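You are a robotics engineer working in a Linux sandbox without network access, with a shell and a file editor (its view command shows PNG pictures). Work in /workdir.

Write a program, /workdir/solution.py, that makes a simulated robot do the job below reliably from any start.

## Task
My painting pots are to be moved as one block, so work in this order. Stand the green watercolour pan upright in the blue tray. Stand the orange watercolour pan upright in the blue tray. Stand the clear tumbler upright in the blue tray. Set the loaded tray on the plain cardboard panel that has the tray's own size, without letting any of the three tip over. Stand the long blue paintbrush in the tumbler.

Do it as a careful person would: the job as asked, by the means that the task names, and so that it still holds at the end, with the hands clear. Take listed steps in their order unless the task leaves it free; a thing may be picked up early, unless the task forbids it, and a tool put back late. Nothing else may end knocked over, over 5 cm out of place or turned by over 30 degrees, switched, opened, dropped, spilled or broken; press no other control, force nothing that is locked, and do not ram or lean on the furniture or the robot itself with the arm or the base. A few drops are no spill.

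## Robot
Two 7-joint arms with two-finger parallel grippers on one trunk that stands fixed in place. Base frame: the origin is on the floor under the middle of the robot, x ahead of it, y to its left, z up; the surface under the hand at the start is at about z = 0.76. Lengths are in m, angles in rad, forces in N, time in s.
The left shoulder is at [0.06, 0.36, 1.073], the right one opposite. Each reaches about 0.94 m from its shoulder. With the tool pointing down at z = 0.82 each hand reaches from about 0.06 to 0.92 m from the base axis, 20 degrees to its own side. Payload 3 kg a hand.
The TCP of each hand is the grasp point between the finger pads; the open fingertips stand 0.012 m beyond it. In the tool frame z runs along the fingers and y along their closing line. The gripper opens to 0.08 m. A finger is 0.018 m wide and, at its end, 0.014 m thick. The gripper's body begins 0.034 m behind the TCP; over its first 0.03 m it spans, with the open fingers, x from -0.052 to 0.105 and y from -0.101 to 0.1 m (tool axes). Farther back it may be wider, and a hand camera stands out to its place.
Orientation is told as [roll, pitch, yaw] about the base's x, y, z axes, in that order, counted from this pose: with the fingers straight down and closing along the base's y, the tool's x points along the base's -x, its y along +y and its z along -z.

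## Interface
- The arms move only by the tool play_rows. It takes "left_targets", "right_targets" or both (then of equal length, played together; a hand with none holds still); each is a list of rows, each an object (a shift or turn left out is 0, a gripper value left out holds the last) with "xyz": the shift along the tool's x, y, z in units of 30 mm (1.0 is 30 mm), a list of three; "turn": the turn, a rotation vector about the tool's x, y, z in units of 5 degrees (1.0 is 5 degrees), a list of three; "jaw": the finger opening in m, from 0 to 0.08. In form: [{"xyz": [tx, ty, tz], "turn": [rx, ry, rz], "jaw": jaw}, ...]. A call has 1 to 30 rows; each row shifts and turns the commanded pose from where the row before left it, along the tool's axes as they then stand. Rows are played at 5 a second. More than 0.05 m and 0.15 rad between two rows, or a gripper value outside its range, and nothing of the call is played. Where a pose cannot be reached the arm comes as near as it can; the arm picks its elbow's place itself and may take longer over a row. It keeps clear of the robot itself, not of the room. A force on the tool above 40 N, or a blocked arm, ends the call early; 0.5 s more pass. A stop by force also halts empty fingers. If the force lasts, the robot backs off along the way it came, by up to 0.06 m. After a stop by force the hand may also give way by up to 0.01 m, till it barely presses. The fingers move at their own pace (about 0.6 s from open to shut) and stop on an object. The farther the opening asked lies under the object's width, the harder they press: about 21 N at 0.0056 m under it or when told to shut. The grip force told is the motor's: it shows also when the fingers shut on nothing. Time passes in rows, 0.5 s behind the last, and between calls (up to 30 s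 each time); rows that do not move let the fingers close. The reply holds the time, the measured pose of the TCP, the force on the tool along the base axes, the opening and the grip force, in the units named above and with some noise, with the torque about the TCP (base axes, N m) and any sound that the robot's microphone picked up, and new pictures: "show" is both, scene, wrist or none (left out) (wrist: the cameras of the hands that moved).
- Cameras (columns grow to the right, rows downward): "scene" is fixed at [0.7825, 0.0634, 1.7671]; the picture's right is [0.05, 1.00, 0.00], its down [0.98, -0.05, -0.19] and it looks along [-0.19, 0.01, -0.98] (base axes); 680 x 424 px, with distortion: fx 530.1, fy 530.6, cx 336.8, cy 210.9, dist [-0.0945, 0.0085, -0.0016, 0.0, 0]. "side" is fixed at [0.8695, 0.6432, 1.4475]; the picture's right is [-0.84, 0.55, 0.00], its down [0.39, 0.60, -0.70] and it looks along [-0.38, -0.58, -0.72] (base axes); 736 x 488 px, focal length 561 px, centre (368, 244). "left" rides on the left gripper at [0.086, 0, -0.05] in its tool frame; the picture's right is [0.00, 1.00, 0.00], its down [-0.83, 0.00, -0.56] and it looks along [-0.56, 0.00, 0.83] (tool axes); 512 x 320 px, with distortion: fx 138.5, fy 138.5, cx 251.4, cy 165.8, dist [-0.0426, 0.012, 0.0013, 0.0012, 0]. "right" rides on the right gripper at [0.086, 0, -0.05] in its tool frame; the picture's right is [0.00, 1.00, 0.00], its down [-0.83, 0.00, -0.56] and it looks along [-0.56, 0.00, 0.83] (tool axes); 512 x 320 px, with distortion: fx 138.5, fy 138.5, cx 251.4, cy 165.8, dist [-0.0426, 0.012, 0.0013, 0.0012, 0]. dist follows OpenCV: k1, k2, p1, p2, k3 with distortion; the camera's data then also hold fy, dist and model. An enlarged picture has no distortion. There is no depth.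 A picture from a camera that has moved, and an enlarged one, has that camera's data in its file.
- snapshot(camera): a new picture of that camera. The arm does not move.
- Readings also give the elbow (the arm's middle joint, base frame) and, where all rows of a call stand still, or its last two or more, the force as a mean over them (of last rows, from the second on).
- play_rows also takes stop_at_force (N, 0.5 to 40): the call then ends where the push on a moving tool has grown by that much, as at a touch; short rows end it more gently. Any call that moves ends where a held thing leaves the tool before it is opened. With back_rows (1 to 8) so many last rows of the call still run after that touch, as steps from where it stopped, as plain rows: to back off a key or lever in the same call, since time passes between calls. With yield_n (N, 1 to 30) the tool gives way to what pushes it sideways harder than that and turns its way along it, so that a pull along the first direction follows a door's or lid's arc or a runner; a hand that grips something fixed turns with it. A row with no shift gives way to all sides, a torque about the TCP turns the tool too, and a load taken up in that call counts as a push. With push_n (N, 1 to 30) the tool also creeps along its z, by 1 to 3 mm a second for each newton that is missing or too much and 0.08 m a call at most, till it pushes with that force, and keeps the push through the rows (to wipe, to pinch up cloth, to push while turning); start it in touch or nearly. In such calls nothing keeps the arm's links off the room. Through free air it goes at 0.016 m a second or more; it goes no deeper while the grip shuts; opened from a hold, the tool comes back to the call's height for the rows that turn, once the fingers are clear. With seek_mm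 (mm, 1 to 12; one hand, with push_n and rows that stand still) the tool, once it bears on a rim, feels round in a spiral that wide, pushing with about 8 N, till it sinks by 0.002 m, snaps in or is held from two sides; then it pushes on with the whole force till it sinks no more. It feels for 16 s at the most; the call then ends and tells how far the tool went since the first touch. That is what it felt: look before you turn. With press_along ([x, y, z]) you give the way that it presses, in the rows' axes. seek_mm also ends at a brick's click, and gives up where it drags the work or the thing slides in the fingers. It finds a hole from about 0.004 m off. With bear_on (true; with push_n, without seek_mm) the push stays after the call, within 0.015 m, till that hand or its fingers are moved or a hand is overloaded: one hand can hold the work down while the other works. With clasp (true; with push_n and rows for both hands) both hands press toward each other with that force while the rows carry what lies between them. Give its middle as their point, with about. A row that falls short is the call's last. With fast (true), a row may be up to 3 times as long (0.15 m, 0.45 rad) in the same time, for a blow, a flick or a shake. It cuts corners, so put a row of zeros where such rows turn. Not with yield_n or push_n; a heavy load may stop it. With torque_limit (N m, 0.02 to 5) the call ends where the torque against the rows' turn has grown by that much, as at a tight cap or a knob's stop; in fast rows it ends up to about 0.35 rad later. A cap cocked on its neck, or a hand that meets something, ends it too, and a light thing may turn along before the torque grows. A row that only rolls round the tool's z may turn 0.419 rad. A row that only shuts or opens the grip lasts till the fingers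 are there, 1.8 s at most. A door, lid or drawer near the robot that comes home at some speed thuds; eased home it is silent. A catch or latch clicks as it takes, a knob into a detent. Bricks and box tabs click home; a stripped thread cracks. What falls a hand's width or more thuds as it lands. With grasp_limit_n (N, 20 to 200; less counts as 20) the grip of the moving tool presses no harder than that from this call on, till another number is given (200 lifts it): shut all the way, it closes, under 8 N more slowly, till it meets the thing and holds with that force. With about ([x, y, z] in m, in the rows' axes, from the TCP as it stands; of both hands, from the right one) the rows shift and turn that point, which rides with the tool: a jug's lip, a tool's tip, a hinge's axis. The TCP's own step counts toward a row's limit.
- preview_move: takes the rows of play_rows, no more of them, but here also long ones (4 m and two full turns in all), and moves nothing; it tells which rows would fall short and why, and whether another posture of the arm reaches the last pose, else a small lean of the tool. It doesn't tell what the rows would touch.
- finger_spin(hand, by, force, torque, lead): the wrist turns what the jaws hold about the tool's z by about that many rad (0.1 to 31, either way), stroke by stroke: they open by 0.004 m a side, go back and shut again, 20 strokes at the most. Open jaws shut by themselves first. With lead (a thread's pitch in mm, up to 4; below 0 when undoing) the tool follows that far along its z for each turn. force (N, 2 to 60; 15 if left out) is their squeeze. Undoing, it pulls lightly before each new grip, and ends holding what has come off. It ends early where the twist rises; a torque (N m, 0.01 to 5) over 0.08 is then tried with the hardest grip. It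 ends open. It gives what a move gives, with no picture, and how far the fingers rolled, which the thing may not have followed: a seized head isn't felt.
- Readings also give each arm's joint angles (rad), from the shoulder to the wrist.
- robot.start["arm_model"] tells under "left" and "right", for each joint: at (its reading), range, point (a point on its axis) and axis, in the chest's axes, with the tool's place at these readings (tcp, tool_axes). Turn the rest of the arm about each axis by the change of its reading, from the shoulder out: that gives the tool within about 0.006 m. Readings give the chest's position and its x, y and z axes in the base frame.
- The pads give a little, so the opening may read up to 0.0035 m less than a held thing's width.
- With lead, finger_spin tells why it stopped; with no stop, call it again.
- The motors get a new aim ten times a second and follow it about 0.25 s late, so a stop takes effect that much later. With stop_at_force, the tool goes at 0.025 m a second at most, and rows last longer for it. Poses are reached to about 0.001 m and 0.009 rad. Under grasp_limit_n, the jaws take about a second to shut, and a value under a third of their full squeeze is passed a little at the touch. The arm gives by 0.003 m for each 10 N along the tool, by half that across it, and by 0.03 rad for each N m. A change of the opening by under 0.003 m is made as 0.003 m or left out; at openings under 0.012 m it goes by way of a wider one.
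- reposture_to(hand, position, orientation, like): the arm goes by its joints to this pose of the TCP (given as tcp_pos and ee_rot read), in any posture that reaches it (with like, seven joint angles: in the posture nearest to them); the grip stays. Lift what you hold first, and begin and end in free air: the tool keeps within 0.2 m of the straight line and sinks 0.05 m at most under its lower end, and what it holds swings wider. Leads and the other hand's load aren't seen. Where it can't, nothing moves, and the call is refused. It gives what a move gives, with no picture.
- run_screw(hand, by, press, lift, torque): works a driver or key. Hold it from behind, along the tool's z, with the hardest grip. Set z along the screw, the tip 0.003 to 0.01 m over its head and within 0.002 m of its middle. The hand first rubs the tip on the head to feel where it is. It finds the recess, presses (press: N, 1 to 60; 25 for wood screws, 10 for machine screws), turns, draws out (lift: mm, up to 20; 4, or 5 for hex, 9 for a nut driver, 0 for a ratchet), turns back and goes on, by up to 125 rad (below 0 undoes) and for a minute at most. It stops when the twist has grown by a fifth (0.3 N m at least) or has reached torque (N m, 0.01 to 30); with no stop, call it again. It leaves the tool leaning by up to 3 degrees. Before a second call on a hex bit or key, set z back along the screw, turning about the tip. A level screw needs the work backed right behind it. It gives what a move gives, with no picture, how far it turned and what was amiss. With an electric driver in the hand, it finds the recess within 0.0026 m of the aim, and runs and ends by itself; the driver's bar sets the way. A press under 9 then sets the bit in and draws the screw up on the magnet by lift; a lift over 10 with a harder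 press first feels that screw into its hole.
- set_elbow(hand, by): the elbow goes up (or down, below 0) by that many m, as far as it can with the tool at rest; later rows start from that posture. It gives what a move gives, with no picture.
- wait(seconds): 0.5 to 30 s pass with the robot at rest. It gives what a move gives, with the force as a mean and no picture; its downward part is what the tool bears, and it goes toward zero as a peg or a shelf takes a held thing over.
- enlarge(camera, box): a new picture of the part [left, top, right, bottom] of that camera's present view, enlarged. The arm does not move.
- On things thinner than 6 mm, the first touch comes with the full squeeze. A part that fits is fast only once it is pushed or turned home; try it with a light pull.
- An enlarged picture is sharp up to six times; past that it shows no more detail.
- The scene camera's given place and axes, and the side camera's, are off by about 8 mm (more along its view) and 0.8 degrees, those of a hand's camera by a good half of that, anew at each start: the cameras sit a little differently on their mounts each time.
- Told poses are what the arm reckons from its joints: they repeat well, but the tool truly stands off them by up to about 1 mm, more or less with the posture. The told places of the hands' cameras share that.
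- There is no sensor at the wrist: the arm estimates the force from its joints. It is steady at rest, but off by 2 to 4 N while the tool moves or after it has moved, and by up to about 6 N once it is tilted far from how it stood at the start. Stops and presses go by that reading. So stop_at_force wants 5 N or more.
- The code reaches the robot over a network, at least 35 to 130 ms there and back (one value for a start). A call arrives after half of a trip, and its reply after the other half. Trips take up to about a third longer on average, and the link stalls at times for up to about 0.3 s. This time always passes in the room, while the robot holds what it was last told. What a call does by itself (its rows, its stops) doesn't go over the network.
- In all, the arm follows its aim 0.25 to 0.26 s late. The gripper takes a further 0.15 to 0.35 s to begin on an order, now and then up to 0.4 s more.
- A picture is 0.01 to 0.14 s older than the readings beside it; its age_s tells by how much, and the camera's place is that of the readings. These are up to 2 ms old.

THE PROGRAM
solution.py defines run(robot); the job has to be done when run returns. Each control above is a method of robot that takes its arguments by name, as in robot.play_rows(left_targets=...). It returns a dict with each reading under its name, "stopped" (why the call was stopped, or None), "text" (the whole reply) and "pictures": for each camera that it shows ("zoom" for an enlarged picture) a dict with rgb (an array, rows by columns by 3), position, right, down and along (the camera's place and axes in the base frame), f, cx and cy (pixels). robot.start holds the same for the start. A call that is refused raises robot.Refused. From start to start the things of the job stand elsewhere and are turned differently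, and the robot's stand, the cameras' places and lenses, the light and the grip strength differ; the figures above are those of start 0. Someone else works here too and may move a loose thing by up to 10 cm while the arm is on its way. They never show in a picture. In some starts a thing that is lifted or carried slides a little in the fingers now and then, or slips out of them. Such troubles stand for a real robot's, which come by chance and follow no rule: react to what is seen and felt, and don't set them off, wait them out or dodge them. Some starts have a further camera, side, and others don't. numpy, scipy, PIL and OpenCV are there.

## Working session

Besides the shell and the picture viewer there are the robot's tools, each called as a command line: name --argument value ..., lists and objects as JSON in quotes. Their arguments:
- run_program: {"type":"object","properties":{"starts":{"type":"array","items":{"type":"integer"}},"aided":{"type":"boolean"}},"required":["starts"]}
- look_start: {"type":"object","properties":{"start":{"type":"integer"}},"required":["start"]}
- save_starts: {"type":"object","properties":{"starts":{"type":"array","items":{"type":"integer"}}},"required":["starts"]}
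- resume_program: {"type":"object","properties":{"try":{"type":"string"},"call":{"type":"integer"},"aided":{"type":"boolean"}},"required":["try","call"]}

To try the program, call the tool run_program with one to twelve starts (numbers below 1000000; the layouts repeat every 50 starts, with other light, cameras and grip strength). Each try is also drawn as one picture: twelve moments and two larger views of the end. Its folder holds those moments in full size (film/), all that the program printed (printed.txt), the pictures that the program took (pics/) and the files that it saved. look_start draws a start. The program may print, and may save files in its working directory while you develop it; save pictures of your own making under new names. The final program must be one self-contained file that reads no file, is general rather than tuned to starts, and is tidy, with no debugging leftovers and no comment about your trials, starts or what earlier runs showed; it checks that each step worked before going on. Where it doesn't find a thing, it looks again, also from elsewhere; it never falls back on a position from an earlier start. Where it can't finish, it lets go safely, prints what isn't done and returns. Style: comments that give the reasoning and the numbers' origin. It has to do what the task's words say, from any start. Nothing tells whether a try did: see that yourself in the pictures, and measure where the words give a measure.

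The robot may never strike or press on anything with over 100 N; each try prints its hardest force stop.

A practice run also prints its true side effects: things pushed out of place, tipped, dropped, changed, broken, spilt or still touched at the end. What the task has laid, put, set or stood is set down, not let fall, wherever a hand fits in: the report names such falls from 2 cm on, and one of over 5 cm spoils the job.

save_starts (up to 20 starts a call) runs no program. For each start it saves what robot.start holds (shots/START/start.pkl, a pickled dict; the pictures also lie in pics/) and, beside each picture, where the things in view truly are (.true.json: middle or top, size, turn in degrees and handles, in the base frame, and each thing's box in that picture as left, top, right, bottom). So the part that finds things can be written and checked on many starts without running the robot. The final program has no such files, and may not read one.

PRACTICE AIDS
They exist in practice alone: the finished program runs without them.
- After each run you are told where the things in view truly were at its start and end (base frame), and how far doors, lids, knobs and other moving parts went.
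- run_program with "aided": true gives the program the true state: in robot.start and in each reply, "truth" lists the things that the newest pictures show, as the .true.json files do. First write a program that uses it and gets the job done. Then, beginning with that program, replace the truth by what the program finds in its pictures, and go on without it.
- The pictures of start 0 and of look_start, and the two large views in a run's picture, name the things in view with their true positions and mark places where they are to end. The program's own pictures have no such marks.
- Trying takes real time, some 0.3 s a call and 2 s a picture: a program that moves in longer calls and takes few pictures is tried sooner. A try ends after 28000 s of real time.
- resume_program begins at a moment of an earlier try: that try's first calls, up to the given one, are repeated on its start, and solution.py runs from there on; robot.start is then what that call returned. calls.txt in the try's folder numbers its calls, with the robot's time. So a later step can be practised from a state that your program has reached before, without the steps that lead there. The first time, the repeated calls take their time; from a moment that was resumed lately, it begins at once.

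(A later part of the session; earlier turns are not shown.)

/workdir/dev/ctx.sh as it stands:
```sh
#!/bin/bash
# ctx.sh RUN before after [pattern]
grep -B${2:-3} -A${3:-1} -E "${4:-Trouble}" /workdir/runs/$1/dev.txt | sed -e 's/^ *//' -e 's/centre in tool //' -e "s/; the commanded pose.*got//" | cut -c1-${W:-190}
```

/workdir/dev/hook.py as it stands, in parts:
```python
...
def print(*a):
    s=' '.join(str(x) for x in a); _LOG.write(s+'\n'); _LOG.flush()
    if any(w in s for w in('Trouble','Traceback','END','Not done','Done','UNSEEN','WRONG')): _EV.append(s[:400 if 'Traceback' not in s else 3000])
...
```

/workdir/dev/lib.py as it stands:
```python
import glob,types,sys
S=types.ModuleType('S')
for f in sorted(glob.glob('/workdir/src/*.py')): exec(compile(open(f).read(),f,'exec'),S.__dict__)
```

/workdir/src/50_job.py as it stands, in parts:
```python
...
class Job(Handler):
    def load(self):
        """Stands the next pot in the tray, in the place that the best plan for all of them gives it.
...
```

run_program --starts '[52,53,54,55,56,57,58,59,60,61,64,65]' --aided true

```text
start 52: the program ran to its end; ended at 206 s after 100 calls; force stops 0; side effects: none; picture: runs/015_start52/film.png
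truly, at the start (base frame, m): green watercolour pan middle [0.608, 0.443, 0.769], turned 91.0 degrees; parts tray top [0.716, 0.164, 0.764], turned -94.0 degrees; orange watercolour pan middle [0.545, 0.368, 0.769], turned 10.0 degrees; tumbler middle [0.723, 0.018, 0.802], turned 120.0 degrees; parts tray middle [0.716, 0.164, 0.775], turned -94.0 degrees; cardboard panel top [0.65, -0.17, 0.763], turned 54.0 degrees; art brush middle [0.555, 0.122, 0.765], turned -68.0 degrees; water glass top [0.723, 0.018, 0.772], turned 120.0 degrees; cardboard panel middle [0.65, -0.17, 0.761], turned 54.0 degrees; cardboard cash card middle [0.8, 0.335, 0.761], turned -95.0 degrees; cardboard strip middle [0.805, 0.44, 0.761], turned -2.0 degrees; cardboard trimming middle [0.778, 0.03, 0.761], turned -82.0 degrees; cardboard cash card middle [0.815, 0.225, 0.761], turned -82.0 degrees; cardboard trimming middle [0.785, 0.105, 0.761], turned -102.0 degrees; cardboard trimming middle [0.82, 0.135, 0.761], turned -55.0 degrees; card banknote middle [0.805, 0.555, 0.76], turned -86.0 degrees
truly, at the end (base frame, m): green watercolour pan middle [0.716, 0.208, 0.773], turned 92.0 degrees; parts tray top [0.717, 0.162, 0.764], turned -94.0 degrees; orange watercolour pan middle [0.674, 0.278, 0.769], turned 44.0 degrees; tumbler middle [0.724, -0.003, 0.802], turned 146.0 degrees; parts tray middle [0.717, 0.162, 0.775], turned -94.0 degrees; cardboard panel top [0.65, -0.17, 0.763], turned 54.0 degrees; art brush middle [0.555, 0.122, 0.765], turned -68.0 degrees; water glass top [0.724, -0.003, 0.772], turned 146.0 degrees; cardboard trimming middle [0.778, 0.03, 0.761], turned -82.0 degrees; cardboard trimming middle [0.785, 0.105, 0.761], turned -102.0 degrees; cardboard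 keypad middle [0.889, 0.01, 0.761], turned -61.0 degrees; cardboard trimming middle [0.82, 0.135, 0.761], turned -55.0 degrees; confirm key middle [0.89, -0.021, 0.761], turned -61.0 degrees; cardboard panel middle [0.65, -0.17, 0.761], turned 54.0 degrees; short craft stick middle [0.855, -0.165, 0.761], turned 0.0 degrees; springy stick end middle [0.869, -0.165, 0.761], turned to -0.0 degrees (shut 0.0, open 12.0)
truly, parts that move: springy stick end turns from 0 (shut) to 12 (open) degrees: -0 at the start, -0 to -0 on the way, -0 at the end; confirm push button slides from 0 (shut) to 2 (open) mm: -0 at the start, -0 to -0 on the way, -0 at the end
END orange pan tilt 0 z [0.76, 0.778] in tray [112.  50.] moved 0.066
END tumbler tilt 0 z [0.76, 0.845] in tray [-165.  -21.] moved 0.021
END calls 100 pics 43 clock 205.9 cpu 35

start 53: the program ran to its end; ended at 150 s after 81 calls; force stops 0; side effects: orange watercolour pan was let fall 4 cm into its place; tumbler was let fall 4 cm into its place; picture: runs/015_start53/film.png
truly, at the start (base frame, m): green watercolour pan middle [0.676, 0.422, 0.769], turned 1.0 degrees; parts tray top [0.669, 0.19, 0.764], turned 20.0 degrees; orange watercolour pan middle [0.527, 0.479, 0.769], turned 1.0 degrees; tumbler middle [0.672, -0.024, 0.802], turned -147.0 degrees; parts tray middle [0.669, 0.19, 0.775], turned 20.0 degrees; cardboard panel top [0.648, -0.179, 0.763], turned -78.0 degrees; art brush middle [0.557, 0.132, 0.765], turned -88.0 degrees; water glass top [0.672, -0.024, 0.772], turned -147.0 degrees; cardboard panel middle [0.648, -0.179, 0.761], turned -78.0 degrees; short craft stick middle [0.855, -0.165, 0.761], turned 0.0 degrees; glue rod middle [0.827, -0.245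, 0.763], turned -92.0 degrees; short bamboo peg middle [0.85, -0.195, 0.762], turned -8.0 degrees; glue rod middle [0.829, -0.27, 0.763], turned -89.0 degrees; cardboard trimming middle [0.778, 0.03, 0.761], turned -82.0 degrees; springy stick end middle [0.869, -0.165, 0.761], turned to -0.0 degrees (shut 0.0, open 12.0); confirm key middle [0.89, -0.021, 0.761], turned -61.0 degrees
truly, at the end (base frame, m): green watercolour pan middle [0.643, 0.185, 0.773], turned 1.0 degrees; parts tray top [0.662, 0.214, 0.764], turned 25.0 degrees; orange watercolour pan middle [0.624, 0.276, 0.769], turned -12.0 degrees; tumbler middle [0.699, 0.131, 0.802], turned -157.0 degrees; parts tray middle [0.662, 0.214, 0.775], turned 25.0 degrees; cardboard panel top [0.648, -0.179, 0.763], turned -78.0 degrees; art brush middle [0.557, 0.132, 0.765], turned -88.0 degrees; water glass top [0.699, 0.131, 0.772], turned -157.0 degrees; cardboard trimming middle [0.785, 0.105, 0.761], turned -102.0 degrees; cardboard cash card middle [0.815, 0.225, 0.761], turned -82.0 degrees; cardboard trimming middle [0.82, 0.135, 0.761], turned -55.0 degrees; cardboard trimming middle [0.778, 0.03, 0.761], turned -82.0 degrees; blank cardboard key middle [0.882, 0.198, 0.761], turned -98.0 degrees; blank cardboard key middle [0.895, 0.165, 0.761], turned -78.0 degrees; cardboard cash card middle [0.8, 0.335, 0.761], turned -95.0 degrees; blank cardboard key middle [0.945, 0.168, 0.761], turned -110.0 degrees
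truly, parts that move: springy stick end turns from 0 (shut) to 12 (open) degrees: -0 at the start, -0 to -0 on the way, -0 at the end; front note roller turns from 0 (shut) to 360 (open) degrees: 0 at the start, 0 to 0 on the way, 0 at the end
END orange pan tilt 0 z [0.76, 0.778] in tray [-11.  75.] moved 0.051
END tumbler tilt 0 z [0.76, 0.845] in tray [  8. -66.] moved 0.047
END calls 81 pics 35 clock 149.8 cpu 26

start 54: the program ran to its end; ended at 195 s after 94 calls; force stops 0; side effects: water glass tipped; orange watercolour pan was let fall 4 cm into its place; tumbler was let fall 4 cm into its place; picture: runs/015_start54/film.png
truly, at the start (base frame, m): green watercolour pan middle [0.552, 0.403, 0.769], turned 86.0 degrees; parts tray top [0.619, 0.069, 0.764], turned 152.0 degrees; orange watercolour pan middle [0.52, 0.2, 0.769], turned -96.0 degrees; tumbler middle [0.673, -0.113, 0.802], turned 39.0 degrees; parts tray middle [0.619, 0.069, 0.775], turned 152.0 degrees; cardboard panel top [0.566, -0.341, 0.763], turned -66.0 degrees; art brush middle [0.5, 0.0, 0.765], turned -90.0 degrees; water glass top [0.673, -0.113, 0.772], turned 39.0 degrees; cardboard panel middle [0.566, -0.341, 0.761], turned -66.0 degrees; cardboard cash card middle [0.75, 0.235, 0.761], turned -95.0 degrees; cardboard strip middle [0.755, 0.34, 0.761], turned -2.0 degrees; short craft stick middle [0.805, -0.265, 0.761], turned 0.0 degrees; glue rod middle [0.777, -0.345, 0.763], turned -92.0 degrees; short bamboo peg middle [0.8, -0.295, 0.762], turned -8.0 degrees; glue rod middle [0.779, -0.37, 0.763], turned -89.0 degrees; cardboard cash card middle [0.765, 0.125, 0.761], turned -82.0 degrees
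truly, at the end (base frame, m): green watercolour pan middle [0.658, 0.045, 0.773], turned 83.0 degrees; parts tray top [0.62, 0.069, 0.764], turned 152.0 degrees; orange watercolour pan middle [0.556, 0.158, 0.769], turned -97.0 degrees; tumbler middle [0.603, -0.072, 0.791], turned -24.0 degrees; parts tray middle [0.62, 0.069, 0.775], turned 152.0 degrees; cardboard panel top [0.566, -0.341, 0.763], turned -66.0 degrees; art brush middle [0.5, 0.0, 0.765], turned -90.0 degrees; water glass top [0.617, -0.045, 0.789], turned -24.0 degrees; cardboard trimming middle [0.735, 0.005, 0.761], turned -102.0 degrees; cardboard trimming middle [0.77, 0.035, 0.761], turned -55.0 degrees; cardboard trimming middle [0.728, -0.07, 0.761], turned -82.0 degrees; cardboard cash card middle [0.765, 0.125, 0.761], turned -82.0 degrees; blank cardboard key middle [0.832, 0.098, 0.761], turned -98.0 degrees; blank cardboard key middle [0.845, 0.065, 0.761], turned -78.0 degrees; cardboard cash card middle [0.75, 0.235, 0.761], turned -95.0 degrees; cardboard keypad middle [0.839, -0.09, 0.761], turned -61.0 degrees
truly, parts that move: front note roller turns from 0 (shut) to 360 (open) degrees: 0 at the start, 0 to 0 on the way, 0 at the end; note flap turns from 0 (shut) to 140 (open) degrees: -0 at the start, -0 to -0 on the way, -0 at the end; confirm push button slides from 0 (shut) to 2 (open) mm: -0 at the start, -0 to -0 on the way, -0 at the end; springy stick end turns from 0 (shut) to 12 (open) degrees: -0 at the start, -0 to -0 on the way, -0 at the end
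END orange pan tilt 0 z [0.76, 0.778] in tray [ 97. -48.] moved 0.049
END tumbler tilt 87 z [0.744, 0.837] in tray [-52. 133.] moved 0.114
END calls 94 pics 41 clock 194.5 cpu 23

start 55: the program ran to its end; ended at 189 s after 84 calls; force stops 0; side effects: tumbler was let fall 4 cm into its place; picture: runs/015_start55/film.png
truly, at the start (base frame, m): green watercolour pan middle [0.759, 0.135, 0.769], turned 1.0 degrees; parts tray top [0.74, 0.05, 0.764], turned 0.0 degrees; orange watercolour pan middle [0.614, 0.356, 0.769], turned 95.0 degrees; tumbler middle [0.735, -0.32, 0.802], turned -5.0 degrees; parts tray middle [0.74, 0.05, 0.775], turned 0.0 degrees; cardboard panel top [0.667, -0.463, 0.763], turned 25.0 degrees; art brush middle [0.599, -0.019, 0.765], turned -70.0 degrees; water glass top [0.735, -0.32, 0.772], turned -5.0 degrees; cardboard panel middle [0.667, -0.463, 0.761], turned 25.0 degrees; cardboard cash card middle [0.85, 0.235, 0.761], turned -95.0 degrees; cardboard cash card middle [0.865, 0.125, 0.761], turned -82.0 degrees; cardboard trimming middle [0.835, 0.005, 0.761], turned -102.0 degrees; cardboard trimming middle [0.87, 0.035, 0.761], turned -55.0 degrees; cardboard strip middle [0.855, 0.34, 0.761], turned -2.0 degrees; glue rod middle [0.877, -0.345, 0.763], turned -92.0 degrees; cardboard trimming middle [0.828, -0.07, 0.761], turned -82.0 degrees
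truly, at the end (base frame, m): green watercolour pan middle [0.711, 0.026, 0.773], turned 2.0 degrees; parts tray top [0.74, 0.047, 0.764], turned 1.0 degrees; orange watercolour pan middle [0.714, 0.128, 0.769], turned 89.0 degrees; tumbler middle [0.766, -0.042, 0.802], turned -23.0 degrees; parts tray middle [0.74, 0.047, 0.775], turned 1.0 degrees; cardboard panel top [0.667, -0.463, 0.763], turned 25.0 degrees; art brush middle [0.599, -0.019, 0.765], turned -70.0 degrees; water glass top [0.766, -0.042, 0.772], turned -23.0 degrees; cardboard trimming middle [0.835, 0.005, 0.761], turned -102.0 degrees; cardboard trimming middle [0.828, -0.07, 0.761], turned -82.0 degrees; cardboard trimming middle [0.87, 0.035, 0.761], turned -55.0 degrees; cardboard cash card middle [0.865, 0.125, 0.761], turned -82.0 degrees; cardboard keypad middle [0.939, -0.09, 0.761], turned -61.0 degrees; blank cardboard key middle [0.945, 0.065, 0.761], turned -78.0 degrees; blank cardboard key middle [0.932, 0.098, 0.761], turned -98.0 degrees; confirm key middle [0.94, -0.121, 0.761], turned -61.0 degrees
truly, parts that move: springy stick end turns from 0 (shut) to 12 (open) degrees: -0 at the start, -0 to -0 on the way, -0 at the end
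END orange pan tilt 0 z [0.76, 0.778] in tray [ 26. -78.] moved 0.049
END tumbler tilt 0 z [0.76, 0.845] in tray [-26.  92.] moved 0.058
END calls 84 pics 34 clock 188.9 cpu 35

start 56: the program ran to its end; ended at 180 s after 84 calls; force stops 0; side effects: orange watercolour pan was let fall 4 cm into its place; picture: runs/015_start56/film.png
truly, at the start (base frame, m): green watercolour pan middle [0.629, 0.383, 0.769], turned -96.0 degrees; parts tray top [0.692, 0.128, 0.764], turned 109.0 degrees; orange watercolour pan middle [0.51, 0.282, 0.769], turned 93.0 degrees; tumbler middle [0.635, -0.022, 0.802], turned 12.0 degrees; parts tray middle [0.692, 0.128, 0.775], turned 109.0 degrees; cardboard panel top [0.567, -0.302, 0.763], turned -114.0 degrees; art brush middle [0.523, 0.095, 0.765], turned -111.0 degrees; water glass top [0.635, -0.022, 0.772], turned 12.0 degrees; cardboard panel middle [0.567, -0.302, 0.761], turned -114.0 degrees; cardboard trimming middle [0.778, -0.02, 0.761], turned -82.0 degrees; cardboard cash card middle [0.8, 0.285, 0.761], turned -95.0 degrees; short craft stick middle [0.855, -0.215, 0.761], turned 0.0 degrees; glue rod middle [0.827, -0.295, 0.763], turned -92.0 degrees; cardboard trimming middle [0.785, 0.055, 0.761], turned -102.0 degrees; short bamboo peg middle [0.85, -0.245, 0.762], turned -8.0 degrees; cardboard strip middle [0.805, 0.39, 0.761], turned -2.0 degrees
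truly, at the end (base frame, m): green watercolour pan middle [0.713, 0.128, 0.773], turned -94.0 degrees; parts tray top [0.692, 0.128, 0.764], turned 109.0 degrees; orange watercolour pan middle [0.587, 0.206, 0.769], turned 95.0 degrees; tumbler middle [0.64, 0.025, 0.802], turned 14.0 degrees; parts tray middle [0.692, 0.128, 0.775], turned 109.0 degrees; cardboard panel top [0.567, -0.302, 0.763], turned -114.0 degrees; art brush middle [0.523, 0.095, 0.765], turned -111.0 degrees; water glass top [0.64, 0.025, 0.772], turned 14.0 degrees; cardboard trimming middle [0.785, 0.055, 0.761], turned -102.0 degrees; cardboard trimming middle [0.82, 0.085, 0.761], turned -55.0 degrees; cardboard cash card middle [0.815, 0.175, 0.761], turned -82.0 degrees; cardboard trimming middle [0.778, -0.02, 0.761], turned -82.0 degrees; blank cardboard key middle [0.882, 0.148, 0.761], turned -98.0 degrees; blank cardboard key middle [0.895, 0.115, 0.761], turned -78.0 degrees; cardboard cash card middle [0.8, 0.285, 0.761], turned -95.0 degrees; cardboard keypad middle [0.889, -0.04, 0.761], turned -61.0 degrees
truly, parts that move: springy stick end turns from 0 (shut) to 12 (open) degrees: -0 at the start, -0 to -0 on the way, -0 at the end; note flap turns from 0 (shut) to 140 (open) degrees: -0 at the start, -0 to -0 on the way, -0 at the end
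END orange pan tilt 0 z [0.76, 0.778] in tray [108.  73.] moved 0.081
END tumbler tilt 0 z [0.76, 0.845] in tray [-80.  82.] moved 0.081
END calls 84 pics 36 clock 180.2 cpu 25

start 57: the program ran to its end; ended at 165 s after 82 calls; force stops 0; side effects: orange watercolour pan was let fall 4 cm into its place; picture: runs/015_start57/film.png
truly, at the start (base frame, m): green watercolour pan middle [0.693, 0.298, 0.769], turned 101.0 degrees; parts tray top [0.544, 0.147, 0.764], turned 14.0 degrees; orange watercolour pan middle [0.53, 0.33, 0.769], turned -90.0 degrees; tumbler middle [0.632, -0.164, 0.802], turned -179.0 degrees; parts tray middle [0.544, 0.147, 0.775], turned 14.0 degrees; cardboard panel top [0.611, -0.326, 0.763], turned -175.0 degrees; art brush middle [0.48, -0.072, 0.765], turned -63.0 degrees; water glass top [0.632, -0.164, 0.772], turned -179.0 degrees; cardboard panel middle [0.611, -0.326, 0.761], turned -175.0 degrees; cardboard trimming middle [0.735, 0.105, 0.761], turned -102.0 degrees; cardboard cash card middle [0.765, 0.225, 0.761], turned -82.0 degrees; glue rod middle [0.777, -0.245, 0.763], turned -92.0 degrees; glue rod middle [0.779, -0.27, 0.763], turned -89.0 degrees; cardboard cash card middle [0.75, 0.335, 0.761], turned -95.0 degrees; cardboard trimming middle [0.77, 0.135, 0.761], turned -55.0 degrees; cardboard trimming middle [0.728, 0.03, 0.761], turned -82.0 degrees
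truly, at the end (base frame, m): green watercolour pan middle [0.589, 0.151, 0.773], turned 103.0 degrees; parts tray top [0.545, 0.144, 0.764], turned 14.0 degrees; orange watercolour pan middle [0.537, 0.23, 0.769], turned -79.0 degrees; tumbler middle [0.544, 0.045, 0.802], turned -179.0 degrees; parts tray middle [0.545, 0.144, 0.775], turned 14.0 degrees; cardboard panel top [0.611, -0.326, 0.763], turned -175.0 degrees; art brush middle [0.48, -0.072, 0.765], turned -63.0 degrees; water glass top [0.544, 0.045, 0.772], turned -179.0 degrees; cardboard trimming middle [0.728, 0.03, 0.761], turned -82.0 degrees; cardboard trimming middle [0.735, 0.105, 0.761], turned -102.0 degrees; cardboard trimming middle [0.77, 0.135, 0.761], turned -55.0 degrees; cardboard cash card middle [0.765, 0.225, 0.761], turned -82.0 degrees; cardboard keypad middle [0.839, 0.01, 0.761], turned -61.0 degrees; blank cardboard key middle [0.832, 0.198, 0.761], turned -98.0 degrees; blank cardboard key middle [0.845, 0.165, 0.761], turned -78.0 degrees; confirm key middle [0.84, -0.021, 0.761], turned -61.0 degrees
truly, parts that move: confirm push button slides from 0 (shut) to 2 (open) mm: -0 at the start, -0 to -0 on the way, -0 at the end; springy stick end turns from 0 (shut) to 12 (open) degrees: -0 at the start, -0 to -0 on the way, -0 at the end
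END orange pan tilt 0 z [0.76, 0.778] in tray [-15. -81.] moved 0.061
END tumbler tilt 0 z [0.76, 0.845] in tray [ 23. 100.] moved 0.049
END calls 82 pics 36 clock 165.3 cpu 22

start 58: the program ran to its end; ended at 170 s after 82 calls; force stops 0; side effects: orange watercolour pan was let fall 4 cm into its place; picture: runs/015_start58/film.png
truly, at the start (base frame, m): green watercolour pan middle [0.69, 0.189, 0.769], turned -177.0 degrees; parts tray top [0.597, 0.068, 0.764], turned 75.0 degrees; orange watercolour pan middle [0.572, 0.366, 0.769], turned 3.0 degrees; tumbler middle [0.678, -0.098, 0.802], turned -100.0 degrees; parts tray middle [0.597, 0.068, 0.775], turned 75.0 degrees; cardboard panel top [0.56, -0.518, 0.763], turned -26.0 degrees; art brush middle [0.5, 0.0, 0.765], turned -90.0 degrees; water glass top [0.678, -0.098, 0.772], turned -100.0 degrees; cardboard cash card middle [0.75, 0.235, 0.761], turned -95.0 degrees; cardboard cash card middle [0.765, 0.125, 0.761], turned -82.0 degrees; cardboard strip middle [0.755, 0.34, 0.761], turned -2.0 degrees; cardboard trimming middle [0.728, -0.07, 0.761], turned -82.0 degrees; cardboard trimming middle [0.735, 0.005, 0.761], turned -102.0 degrees; cardboard trimming middle [0.77, 0.035, 0.761], turned -55.0 degrees; short craft stick middle [0.805, -0.265, 0.761], turned 0.0 degrees; glue rod middle [0.777, -0.345, 0.763], turned -92.0 degrees
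truly, at the end (base frame, m): green watercolour pan middle [0.604, 0.111, 0.773], turned -174.0 degrees; parts tray top [0.596, 0.064, 0.764], turned 76.0 degrees; orange watercolour pan middle [0.607, 0.17, 0.769], turned -2.0 degrees; tumbler middle [0.679, -0.102, 0.802], turned -104.0 degrees; parts tray middle [0.596, 0.064, 0.775], turned 76.0 degrees; cardboard panel top [0.56, -0.518, 0.763], turned -26.0 degrees; art brush middle [0.5, 0.0, 0.765], turned -90.0 degrees; cardboard trimming middle [0.728, -0.07, 0.761], turned -82.0 degrees; cardboard trimming middle [0.735, 0.005, 0.761], turned -102.0 degrees; cardboard keypad middle [0.839, -0.09, 0.761], turned -61.0 degrees; confirm key middle [0.84, -0.121, 0.761], turned -61.0 degrees; cardboard trimming middle [0.77, 0.035, 0.761], turned -55.0 degrees; short craft stick middle [0.805, -0.265, 0.761], turned 0.0 degrees; springy stick end middle [0.819, -0.265, 0.761], turned to -0.0 degrees (shut 0.0, open 12.0); blank cardboard key middle [0.845, 0.065, 0.761], turned -78.0 degrees; short bamboo peg middle [0.8, -0.295, 0.762], turned -8.0 degrees
truly, parts that move: front note roller turns from 0 (shut) to 360 (open) degrees: 0 at the start, 0 to 0 on the way, 0 at the end; confirm push button slides from 0 (shut) to 2 (open) mm: -0 at the start, -0 to -0 on the way, -0 at the end; springy stick end turns from 0 (shut) to 12 (open) degrees: -0 at the start, -0 to -0 on the way, -0 at the end
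END orange pan tilt 0 z [0.76, 0.778] in tray [102.  16.] moved 0.060
END tumbler tilt 0 z [0.76, 0.845] in tray [-143. -123.] moved 0.003
END calls 82 pics 34 clock 170.2 cpu 25

start 59: the program ran to its end; ended at 165 s after 92 calls; force stops 0; side effects: water glass tipped; orange watercolour pan was let fall 4 cm into its place; picture: runs/015_start59/film.png
truly, at the start (base frame, m): green watercolour pan middle [0.582, 0.517, 0.769], turned -93.0 degrees; parts tray top [0.686, 0.187, 0.764], turned 124.0 degrees; orange watercolour pan middle [0.689, 0.414, 0.769], turned 92.0 degrees; tumbler middle [0.747, -0.049, 0.802], turned -123.0 degrees; parts tray middle [0.686, 0.187, 0.775], turned 124.0 degrees; cardboard panel top [0.688, -0.287, 0.763], turned 96.0 degrees; art brush middle [0.547, -0.054, 0.765], turned 60.0 degrees; water glass top [0.747, -0.049, 0.772], turned -123.0 degrees; cardboard panel middle [0.688, -0.287, 0.761], turned 96.0 degrees; short craft stick middle [0.855, -0.165, 0.761], turned 0.0 degrees; cardboard trimming middle [0.778, 0.03, 0.761], turned -82.0 degrees; glue rod middle [0.827, -0.245, 0.763], turned -92.0 degrees; short bamboo peg middle [0.85, -0.195, 0.762], turned -8.0 degrees; glue rod middle [0.829, -0.27, 0.763], turned -89.0 degrees; springy stick end middle [0.869, -0.165, 0.761], turned to -0.0 degrees (shut 0.0, open 12.0); cardboard cash card middle [0.8, 0.335, 0.761], turned -95.0 degrees
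truly, at the end (base frame, m): green watercolour pan middle [0.679, 0.184, 0.773], turned -119.0 degrees; parts tray top [0.663, 0.226, 0.764], turned 113.0 degrees; orange watercolour pan middle [0.705, 0.325, 0.769], turned 88.0 degrees; tumbler middle [0.755, 0.139, 0.79], turned -42.0 degrees; parts tray middle [0.663, 0.226, 0.775], turned 113.0 degrees; cardboard panel top [0.688, -0.287, 0.763], turned 96.0 degrees; art brush middle [0.547, -0.054, 0.765], turned 60.0 degrees; water glass top [0.74, 0.112, 0.789], turned -42.0 degrees; cardboard trimming middle [0.785, 0.105, 0.761], turned -102.0 degrees; cardboard trimming middle [0.82, 0.135, 0.761], turned -55.0 degrees; cardboard cash card middle [0.815, 0.225, 0.761], turned -82.0 degrees; cardboard trimming middle [0.778, 0.03, 0.761], turned -82.0 degrees; blank cardboard key middle [0.882, 0.198, 0.761], turned -98.0 degrees; blank cardboard key middle [0.895, 0.165, 0.761], turned -78.0 degrees; cardboard cash card middle [0.8, 0.335, 0.761], turned -95.0 degrees; cardboard keypad middle [0.889, 0.01, 0.761], turned -61.0 degrees
truly, parts that move: springy stick end turns from 0 (shut) to 12 (open) degrees: -0 at the start, -0 to -0 on the way, -0 at the end; front note roller turns from 0 (shut) to 360 (open) degrees: 0 at the start, 0 to 0 on the way, 0 at the end; note flap turns from 0 (shut) to 140 (open) degrees: -0 at the start, -0 to -0 on the way, -0 at the end; confirm push button slides from 0 (shut) to 2 (open) mm: -0 at the start, -0 to -0 on the way, -0 at the end
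END orange pan tilt 0 z [0.76, 0.778] in tray [100. -88.] moved 0.075
END tumbler tilt 87 z [0.75, 0.83] in tray [-78. -31.] moved 0.078
END calls 92 pics 43 clock 165.2 cpu 30

start 60: the program ran to its end; ended at 193 s after 87 calls; force stops 0; side effects: orange watercolour pan was let fall 3 cm into its place; tumbler was let fall 4 cm into its place; picture: runs/015_start60/film.png
truly, at the start (base frame, m): green watercolour pan middle [0.667, 0.186, 0.769], turned 171.0 degrees; parts tray top [0.644, -0.009, 0.764], turned -78.0 degrees; orange watercolour pan middle [0.58, 0.23, 0.769], turned -90.0 degrees; tumbler middle [0.726, -0.155, 0.802], turned -103.0 degrees; parts tray middle [0.644, -0.009, 0.775], turned -78.0 degrees; cardboard panel top [0.595, -0.451, 0.763], turned 111.0 degrees; art brush middle [0.628, 0.118, 0.765], turned 13.0 degrees; water glass top [0.726, -0.155, 0.772], turned -103.0 degrees; cardboard panel middle [0.595, -0.451, 0.761], turned 111.0 degrees; cardboard cash card middle [0.8, 0.235, 0.761], turned -95.0 degrees; cardboard cash card middle [0.815, 0.125, 0.761], turned -82.0 degrees; cardboard trimming middle [0.785, 0.005, 0.761], turned -102.0 degrees; cardboard trimming middle [0.82, 0.035, 0.761], turned -55.0 degrees; cardboard strip middle [0.805, 0.34, 0.761], turned -2.0 degrees; glue rod middle [0.827, -0.345, 0.763], turned -92.0 degrees; short craft stick middle [0.855, -0.265, 0.761], turned 0.0 degrees
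truly, at the end (base frame, m): green watercolour pan middle [0.658, -0.053, 0.773], turned 164.0 degrees; parts tray top [0.644, -0.009, 0.764], turned -78.0 degrees; orange watercolour pan middle [0.591, 0.097, 0.769], turned -103.0 degrees; tumbler middle [0.707, -0.108, 0.802], turned -104.0 degrees; parts tray middle [0.644, -0.009, 0.775], turned -78.0 degrees; cardboard panel top [0.595, -0.451, 0.763], turned 111.0 degrees; art brush middle [0.63, 0.088, 0.764], turned 33.0 degrees; water glass top [0.707, -0.108, 0.772], turned -104.0 degrees; cardboard trimming middle [0.778, -0.07, 0.761], turned -82.0 degrees; cardboard trimming middle [0.785, 0.005, 0.761], turned -102.0 degrees; cardboard trimming middle [0.82, 0.035, 0.761], turned -55.0 degrees; cardboard cash card middle [0.815, 0.125, 0.761], turned -82.0 degrees; cardboard keypad middle [0.889, -0.09, 0.761], turned -61.0 degrees; blank cardboard key middle [0.895, 0.065, 0.761], turned -78.0 degrees; confirm key middle [0.89, -0.121, 0.761], turned -61.0 degrees; blank cardboard key middle [0.882, 0.098, 0.761], turned -98.0 degrees
truly, parts that move: front note roller turns from 0 (shut) to 360 (open) degrees: 0 at the start, 0 to 0 on the way, 0 at the end; springy stick end turns from 0 (shut) to 12 (open) degrees: -0 at the start, -0 to -0 on the way, -0 at the end
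END orange pan tilt 0 z [0.76, 0.778] in tray [115.  30.] moved 0.056
END tumbler tilt 0 z [0.76, 0.845] in tray [-110.  -40.] moved 0.074
END calls 87 pics 36 clock 193.0 cpu 26

start 61: the program ran to its end; ended at 172 s after 84 calls; force stops 0; side effects: orange paint tipped; picture: runs/015_start61/film.png
truly, at the start (base frame, m): green watercolour pan middle [0.533, 0.369, 0.769], turned -86.0 degrees; parts tray top [0.603, 0.115, 0.764], turned -173.0 degrees; orange watercolour pan middle [0.58, 0.253, 0.769], turned -88.0 degrees; tumbler middle [0.482, -0.135, 0.802], turned 137.0 degrees; parts tray middle [0.603, 0.115, 0.775], turned -173.0 degrees; cardboard panel top [0.594, -0.411, 0.763], turned -22.0 degrees; art brush middle [0.568, -0.037, 0.765], turned 11.0 degrees; water glass top [0.482, -0.135, 0.772], turned 137.0 degrees; short craft stick middle [0.805, -0.215, 0.761], turned 0.0 degrees; glue rod middle [0.777, -0.295, 0.763], turned -92.0 degrees; cardboard cash card middle [0.75, 0.285, 0.761], turned -95.0 degrees; short bamboo peg middle [0.8, -0.245, 0.762], turned -8.0 degrees; cardboard cash card middle [0.765, 0.175, 0.761], turned -82.0 degrees; glue rod middle [0.779, -0.32, 0.763], turned -89.0 degrees; springy stick end middle [0.819, -0.215, 0.761], turned to -0.0 degrees (shut 0.0, open 12.0); cardboard panel middle [0.594, -0.411, 0.761], turned -22.0 degrees
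truly, at the end (base frame, m): green watercolour pan middle [0.65, 0.116, 0.773], turned -91.0 degrees; parts tray top [0.603, 0.115, 0.764], turned -173.0 degrees; orange watercolour pan middle [0.598, 0.183, 0.782], turned -151.0 degrees; tumbler middle [0.536, 0.016, 0.802], turned 133.0 degrees; parts tray middle [0.603, 0.115, 0.775], turned -173.0 degrees; cardboard panel top [0.594, -0.411, 0.763], turned -22.0 degrees; art brush middle [0.568, -0.037, 0.765], turned 11.0 degrees; water glass top [0.536, 0.016, 0.772], turned 133.0 degrees; cardboard trimming middle [0.735, 0.055, 0.761], turned -102.0 degrees; cardboard trimming middle [0.728, -0.02, 0.761], turned -82.0 degrees; cardboard trimming middle [0.77, 0.085, 0.761], turned -55.0 degrees; cardboard cash card middle [0.765, 0.175, 0.761], turned -82.0 degrees; blank cardboard key middle [0.832, 0.148, 0.761], turned -98.0 degrees; blank cardboard key middle [0.845, 0.115, 0.761], turned -78.0 degrees; cardboard cash card middle [0.75, 0.285, 0.761], turned -95.0 degrees; cardboard keypad middle [0.839, -0.04, 0.761], turned -61.0 degrees
truly, parts that move: springy stick end turns from 0 (shut) to 12 (open) degrees: -0 at the start, -0 to -0 on the way, -0 at the end; confirm push button slides from 0 (shut) to 2 (open) mm: -0 at the start, -0 to -0 on the way, -0 at the end; front note roller turns from 0 (shut) to 360 (open) degrees: 0 at the start, 0 to 0 on the way, 0 at the end
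END orange pan tilt 87 z [0.756, 0.807] in tray [ 3. 69.] moved 0.047
END tumbler tilt 0 z [0.76, 0.845] in tray [-79. -89.] moved 0.059
END calls 84 pics 36 clock 172.3 cpu 32

start 64: the program ran to its end; ended at 200 s after 98 calls; force stops 0; side effects: orange watercolour pan was let fall 4 cm into its place; picture: runs/015_start64/film.png
truly, at the start (base frame, m): green watercolour pan middle [0.598, 0.29, 0.769], turned -90.0 degrees; parts tray top [0.611, 0.109, 0.764], turned 123.0 degrees; orange watercolour pan middle [0.639, 0.381, 0.769], turned 178.0 degrees; tumbler middle [0.653, -0.042, 0.802], turned 108.0 degrees; parts tray middle [0.611, 0.109, 0.775], turned 123.0 degrees; cardboard panel top [0.534, -0.215, 0.763], turned -133.0 degrees; art brush middle [0.477, 0.178, 0.765], turned 89.0 degrees; water glass top [0.653, -0.042, 0.772], turned 108.0 degrees; cardboard panel middle [0.534, -0.215, 0.761], turned -133.0 degrees; cardboard strip middle [0.755, 0.39, 0.761], turned -2.0 degrees; cardboard cash card middle [0.75, 0.285, 0.761], turned -95.0 degrees; cardboard trimming middle [0.728, -0.02, 0.761], turned -82.0 degrees; card banknote middle [0.755, 0.505, 0.76], turned -86.0 degrees; short craft stick middle [0.805, -0.215, 0.761], turned 0.0 degrees; cardboard cash card middle [0.765, 0.175, 0.761], turned -82.0 degrees; cardboard trimming middle [0.735, 0.055, 0.761], turned -102.0 degrees
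truly, at the end (base frame, m): green watercolour pan middle [0.635, 0.068, 0.773], turned -83.0 degrees; parts tray top [0.611, 0.109, 0.764], turned 123.0 degrees; orange watercolour pan middle [0.629, 0.217, 0.769], turned -179.0 degrees; tumbler middle [0.565, 0.007, 0.802], turned 104.0 degrees; parts tray middle [0.611, 0.109, 0.775], turned 123.0 degrees; cardboard panel top [0.534, -0.215, 0.763], turned -133.0 degrees; art brush middle [0.477, 0.178, 0.765], turned 89.0 degrees; water glass top [0.565, 0.007, 0.772], turned 104.0 degrees; cardboard trimming middle [0.735, 0.055, 0.761], turned -102.0 degrees; cardboard trimming middle [0.728, -0.02, 0.761], turned -82.0 degrees; cardboard trimming middle [0.77, 0.085, 0.761], turned -55.0 degrees; cardboard cash card middle [0.765, 0.175, 0.761], turned -82.0 degrees; blank cardboard key middle [0.832, 0.148, 0.761], turned -98.0 degrees; blank cardboard key middle [0.845, 0.115, 0.761], turned -78.0 degrees; cardboard panel middle [0.534, -0.215, 0.761], turned -133.0 degrees; cardboard keypad middle [0.839, -0.04, 0.761], turned -61.0 degrees
truly, parts that move: confirm push button slides from 0 (shut) to 2 (open) mm: -0 at the start, -0 to -0 on the way, -0 at the end; springy stick end turns from 0 (shut) to 12 (open) degrees: -0 at the start, -0 to -0 on the way, -0 at the end; front note roller turns from 0 (shut) to 360 (open) degrees: 0 at the start, 0 to 0 on the way, 0 at the end; note flap turns from 0 (shut) to 140 (open) degrees: -0 at the start, -0 to -0 on the way, -0 at the end
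END orange pan tilt 0 z [0.76, 0.778] in tray [ 82. -75.] moved 0.075
END tumbler tilt 0 z [0.76, 0.845] in tray [-59.  94.] moved 0.075
END calls 98 pics 43 clock 199.9 cpu 39

start 65: the program ran to its end; ended at 158 s after 75 calls; force stops 1, the hardest at 40 N; side effects: orange watercolour pan was let fall 4 cm into its place; picture: runs/015_start65/film.png
truly, at the start (base frame, m): green watercolour pan middle [0.6, 0.419, 0.769], turned -96.0 degrees; parts tray top [0.74, 0.05, 0.764], turned 0.0 degrees; orange watercolour pan middle [0.701, 0.208, 0.769], turned 2.0 degrees; tumbler middle [0.687, -0.075, 0.802], turned -119.0 degrees; parts tray middle [0.74, 0.05, 0.775], turned 0.0 degrees; cardboard panel top [0.676, -0.262, 0.763], turned -59.0 degrees; art brush middle [0.593, -0.038, 0.765], turned 104.0 degrees; water glass top [0.687, -0.075, 0.772], turned -119.0 degrees; cardboard cash card middle [0.85, 0.235, 0.761], turned -95.0 degrees; cardboard strip middle [0.855, 0.34, 0.761], turned -2.0 degrees; cardboard panel middle [0.676, -0.262, 0.761], turned -59.0 degrees; card banknote middle [0.855, 0.455, 0.76], turned -86.0 degrees; cardboard cash card middle [0.865, 0.125, 0.761], turned -82.0 degrees; cardboard trimming middle [0.828, -0.07, 0.761], turned -82.0 degrees; cardboard trimming middle [0.87, 0.035, 0.761], turned -55.0 degrees; card banknote middle [0.925, 0.46, 0.76], turned -93.0 degrees
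truly, at the end (base frame, m): green watercolour pan middle [0.695, 0.054, 0.773], turned -95.0 degrees; parts tray top [0.74, 0.05, 0.764], turned 0.0 degrees; orange watercolour pan middle [0.714, 0.128, 0.769], turned 2.0 degrees; tumbler middle [0.742, -0.141, 0.802], turned -125.0 degrees; parts tray middle [0.74, 0.05, 0.775], turned 0.0 degrees; cardboard panel top [0.676, -0.262, 0.763], turned -59.0 degrees; art brush middle [0.593, -0.038, 0.765], turned 104.0 degrees; water glass top [0.742, -0.141, 0.772], turned -125.0 degrees; cardboard trimming middle [0.828, -0.07, 0.761], turned -82.0 degrees; cardboard trimming middle [0.835, 0.005, 0.761], turned -102.0 degrees; cardboard panel middle [0.676, -0.262, 0.761], turned -59.0 degrees; cardboard trimming middle [0.87, 0.035, 0.761], turned -55.0 degrees; cardboard keypad middle [0.939, -0.09, 0.761], turned -61.0 degrees; confirm key middle [0.94, -0.121, 0.761], turned -61.0 degrees; cardboard cash card middle [0.865, 0.125, 0.761], turned -82.0 degrees; short craft stick middle [0.905, -0.265, 0.761], turned 0.0 degrees
truly, parts that move: springy stick end turns from 0 (shut) to 12 (open) degrees: -0 at the start, -0 to -0 on the way, -0 at the end
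END orange pan tilt 0 z [0.76, 0.778] in tray [-28.  78.] moved 0.068
END tumbler tilt 0 z [0.76, 0.845] in tray [   1. -190.] moved 0.087
END calls 75 pics 35 clock 157.5 cpu 34
```

```bash
cd /workdir; for r in 65 58 52; do echo == $r; W=250 dev/ctx.sh 015_start$r 2 1 "Trouble:|STOPPED: s" | grep -v "held \|release" ; done; python3 - <<'E'
import pickle,glob
for d in sorted(glob.glob('/workdir/runs/015*')):
    for n,ns,p,t in pickle.load(open(d+'/shots.pkl','rb')):
        if t['tilt']>5: print(d[-11:],n,ns,p,t)
E
```

```text
== 65
[17] t=69.0 look left tray True err [ 0.9 -0.3] -0.1deg
[19] t=72.3 look left green pan True err [ 0.4 -0.2]
[24] t=79.9 STOPPED: stopped in row 1 (left hand): the force on the tool passed its limit at 40 N (the readings are from after the stop); the commanded pose is now the measured one {'left_tcp_pos': [0.6004, 0.4181, 0.7787], 'left_wrist_force': [-1.3,
--
Trouble INJECT orange pan at -0.001
[50] t=112.4 STOPPED: injected {'left_tcp_pos': [0.7285, 0.0611, 0.8163], 'left_wrist_force': [-1.1, 1.2, -1.9], 'left_finger_gap': 0.0, 'left_grip_force': 23.1}
Trouble: the orange pan has left the fingers
--
[68] MISS tumbler reach 0.12
[68] t=139.4 look left tumbler False 
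Trouble: the tumbler isn't where it should be
END tumbler tilt 0 z [0.76, 0.845] in tray [   1. -190.] moved 0.087
== 58
Trouble INJECT orange pan at 0.010
[51] t=101.7 STOPPED: injected {'left_tcp_pos': [0.6132, 0.1104, 0.8172], 'left_wrist_force': [0.9, 0.1, -1.7], 'left_finger_gap': 0.0, 'left_grip_force': 26.9}
Trouble: the orange pan has left the fingers
--
[64] t=136.0 look right tumbler True err [-0.6 -1.7]
Trouble: the tumbler has left the fingers
== 52
Trouble INJECT orange pan at 0.004
[63] t=125.7 STOPPED: injected {'left_tcp_pos': [0.7051, 0.2202, 0.8169], 'left_wrist_force': [1.3, 2.0, 1.2], 'left_finger_gap': 0.0, 'left_grip_force': 16.8}
Trouble: the orange pan has left the fingers
--
[85] t=165.1 STOPPED: injected {'left_tcp_pos': [0.7012, 0.121, 0.8684], 'left_wrist_force': [-0.7, 1.4, 2.0], 'left_finger_gap': 0.0667, 'left_grip_force': 23.2}
Trouble: the tumbler has slid far
[88] t=171.7 STOPPED: stopped in row 6 (left hand): the force on the tool changed by as much as was asked {'left_tcp_pos': [0.724, 0.0185, 0.849], 'left_wrist_force': [0.7, 0.8, -0.4], 'left_finger_gap': 0.0667, 'left_grip_force': 23.2}
015_start54 tumbler [89, 92, 94] [0.60241673 0.04195598 0.76      ] {'name': 'tumbler', 'centre': [0.603, -0.072, 0.791], 'size': [0.065, 0.063, 0.085], 'yaw': -24.0, 'tilt': 87, 'foot_top_z': [0.744, 0.837]}
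015_start59 tumbler [87, 89, 92] [0.67768343 0.1513973  0.764     ] {'name': 'tumbler', 'centre': [0.755, 0.139, 0.79], 'size': [0.065, 0.063, 0.085], 'yaw': -42.0, 'tilt': 87, 'foot_top_z': [0.75, 0.83]}
015_start61 orange pan [58, 61, 63] [0.60739373 0.13720213 0.764     ] {'name': 'orange watercolour pan', 'centre': [0.598, 0.183, 0.782], 'size': [0.044, 0.044, 0.018], 'yaw': -151.0, 'tilt': 87, 'foot_top_z': [0.756, 0.807]}
```

```bash
cd /workdir; sed -n 6,12p runs/015_start65/dev.txt | cut -c1-420; echo; grep -A22 "\[58\]\|\[59\]" runs/015_start65/dev.txt | cut -c1-150 | head -16; echo; grep -A8 "\[64\]" runs/015_start58/dev.txt | cut -c1-200; sed -n 22,27p runs/015_start65/calls.txt | cut -c1-200; python3 dev/view.py 3 015_start54:89,92,94 015_start61:58,61,63 015_start65:65,67,68
```

```text
      [25] held green pan: centre in tool [0.4 0.  9.7] yaw -95.0 tilt 0 z [0.76, 0.778]
      [27] held green pan: centre in tool [-0.2 -0.4  9.8] yaw -95.0 tilt 1 z [0.798, 0.817]
   [27] t=81.5 follow slid=False at [0.6   0.419 0.817] gap 0.0422
   [27] t=81.5 take green pan left cost 1.7 yaw 0.42,0.00->0.42,0.00 gap 0.0422
      [30] held green pan: centre in tool [0.1 0.5 9.1] yaw -95.0 tilt 1 z [0.798, 0.817]
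   [30] t=87.2 follow slid=False at [0.694 0.054 0.817] gap 0.0422
      [31] held green pan: centre in tool [0.1 0.5 9.1] yaw -95.0 tilt 1 z [0.798, 0.817]


   [64] t=136.0 look right tumbler True err [-0.6 -1.7]
      [71] held tumbler: centre in tool [-0.3  0.3 23.4] yaw -100.0 tilt 0 z [0.76, 0.845]
      [72] t=144.5 STOPPED: stopped in row 5 (right hand): the held thing left the tool; the commanded pose is now the measured one {'right_tcp_pos': [0.6775, -0.1002, 0.8674], 'right_wrist_force': [0
Trouble: the tumbler has left the fingers
   [74] t=147.2 release 
      [77] truth tumbler: [0.678, -0.099, 0.803] -100.0 -> [0.679, -0.102, 0.802] -104.0 tilt 0
END tumbler tilt 0 z [0.76, 0.845] in tray [-143. -123.] moved 0.003
END calls 82 pics 34 clock 170.2 cpu 25
22 77.0 s enlarge
23 78.8 s play_rows
24 79.9 s play_rows
25 80.0 s enlarge
26 81.5 s play_rows
27 81.6 s enlarge
```

View /workdir/dev/v.png

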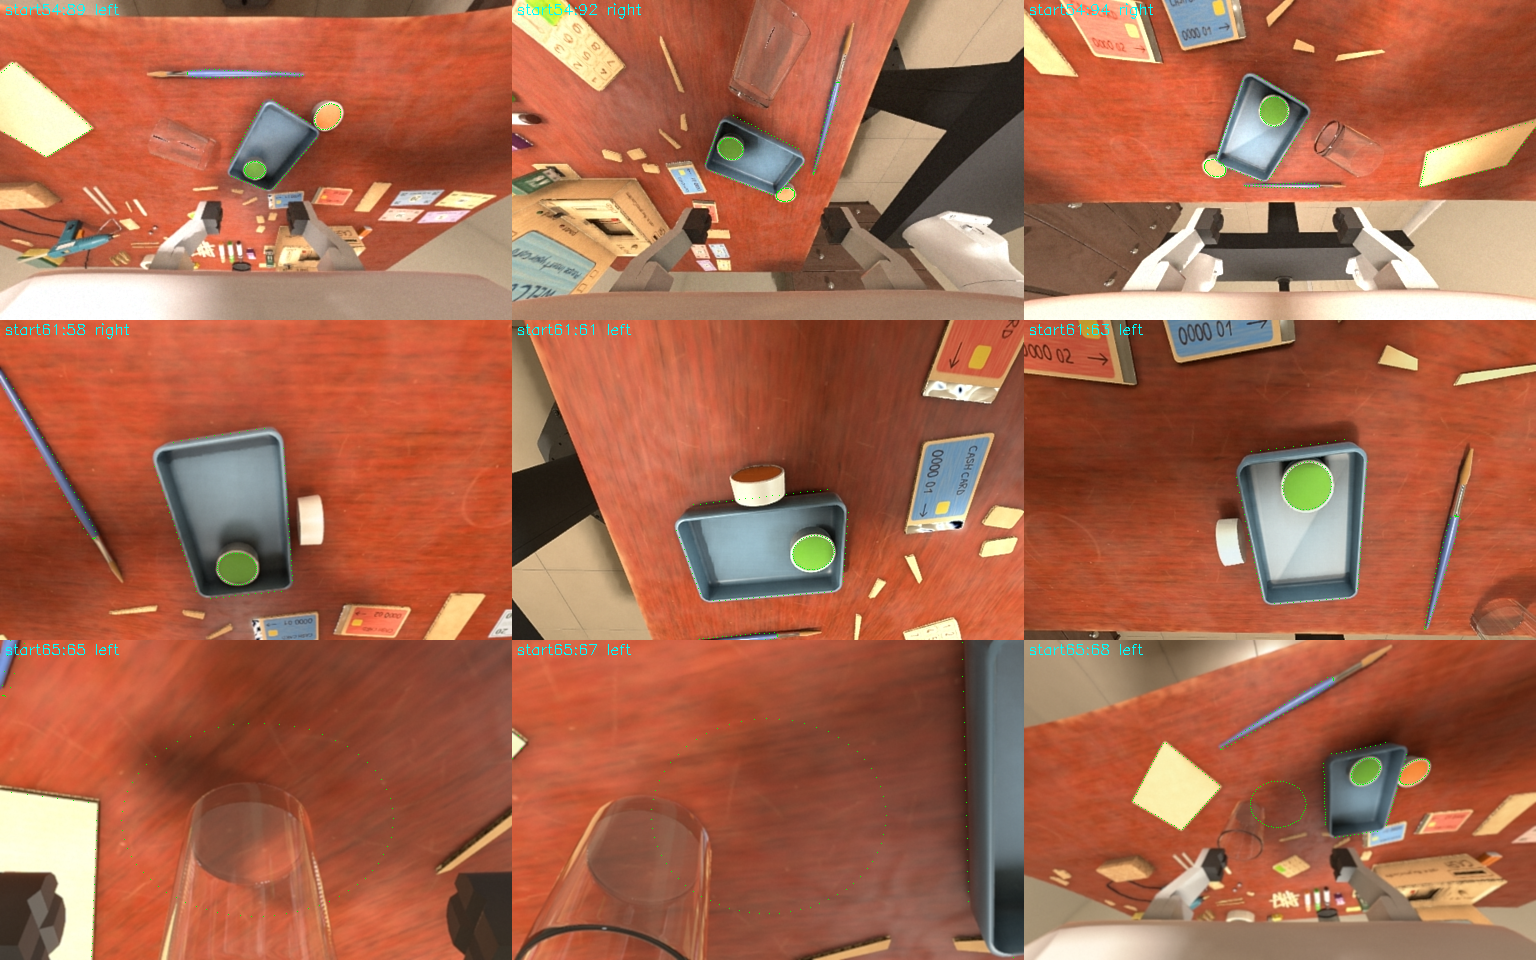

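```bash
cd /workdir; sed -n 5p runs/015_start65/dev.txt | cut -c150-500;  python3 - <<'E'
import sys; sys.path.insert(0,'/workdir/dev')
from view import *
log,m=load('015_start65')
for e in log:
    if e[0] in (19,22,25,27): print(e[0],{k:v for k,v in e[4].items() if k.startswith('left')},e[3]['green pan']['centre'])
E
ls runs/015_start65; grep -il "40 N" runs/*/dev.txt
```

```text
ommanded pose is now the measured one {'left_tcp_pos': [0.6004, 0.4181, 0.7787], 'left_wrist_force': [-1.3, 0.5, -0.7], 'left_finger_gap': 0.0422, 'left_grip_force': 32.4}
19 {'left_tcp_pos': [0.6007, 0.4181, 0.8994], 'left_ee_rot': [-0.002, -0.002, 0.421], 'left_wrist_force': [-0.5, 1.2, -3.1], 'left_moment': [-0.19, -0.13, -0.11], 'left_finger_gap': 0.0659, 'left_grip_force': 0.1, 'left_joint angles': [-0.658, 0.283, 0.546, 2.239, -0.236, 0.668, 0.478], 'left_elbow': [0.21, 0.4212, 1.3571], "left joints allow a turn about the tool's z of": [4.538, -1.745]} [0.6, 0.419, 0.769]
22 {'left_tcp_pos': [0.6003, 0.4188, 0.8089], 'left_ee_rot': [0.0, -0.003, 0.421], 'left_wrist_force': [0.2, 0.6, -0.2], 'left_moment': [-0.15, 0.03, -0.04], 'left_finger_gap': 0.0659, 'left_grip_force': 0.1, 'left_joint angles': [-0.55, 0.489, 0.408, 2.222, -0.403, 0.497, 0.593], 'left_elbow': [0.261, 0.4451, 1.316], "left joints allow a turn about the tool's z of": [4.712, -2.443]} [0.6, 0.419, 0.769]
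25 {'left_tcp_pos': [0.6004, 0.4181, 0.7787], 'left_ee_rot': [0.005, 0.004, 0.416], 'left_wrist_force': [-1.3, 0.5, -0.7], 'left_moment': [-0.09, -0.17, -0.08], 'left_finger_gap': 0.0422, 'left_grip_force': 32.4, 'left_joint angles': [-0.531, 0.567, 0.379, 2.194, -0.471, 0.464, 0.639], 'left_elbow': [0.2782, 0.4521, 1.2981], "left joints allow a turn about the tool's z of": [4.712, -2.443], 'left_mean force': [-1.5, -0.47, -1.03]} [0.6, 0.418, 0.769]
27 {'left_tcp_pos': [0.5997, 0.4193, 0.8168], 'left_ee_rot': [0.002, 0.0, 0.415], 'left_wrist_force': [-1.8, -1.0, -1.6], 'left_moment': [0.07, -0.22, -0.1], 'left_finger_gap': 0.0422, 'left_grip_force': 32.9, 'left_joint angles': [-0.576, 0.473, 0.436, 2.225, -0.403, 0.517, 0.586], 'left_elbow': [0.2561, 0.445, 1.32], "left joints allow a turn about the tool's z of": [4.712, -2.443], 'left_mean force': [-1.5, -0.47, -1.03]} [0.6, 0.419, 0.807]
calls.txt
dev.txt
film
film.png
log.pkl
pics
printed.txt
shots.pkl
sights.pkl
solution.py
runs/015_start65/dev.txt
```

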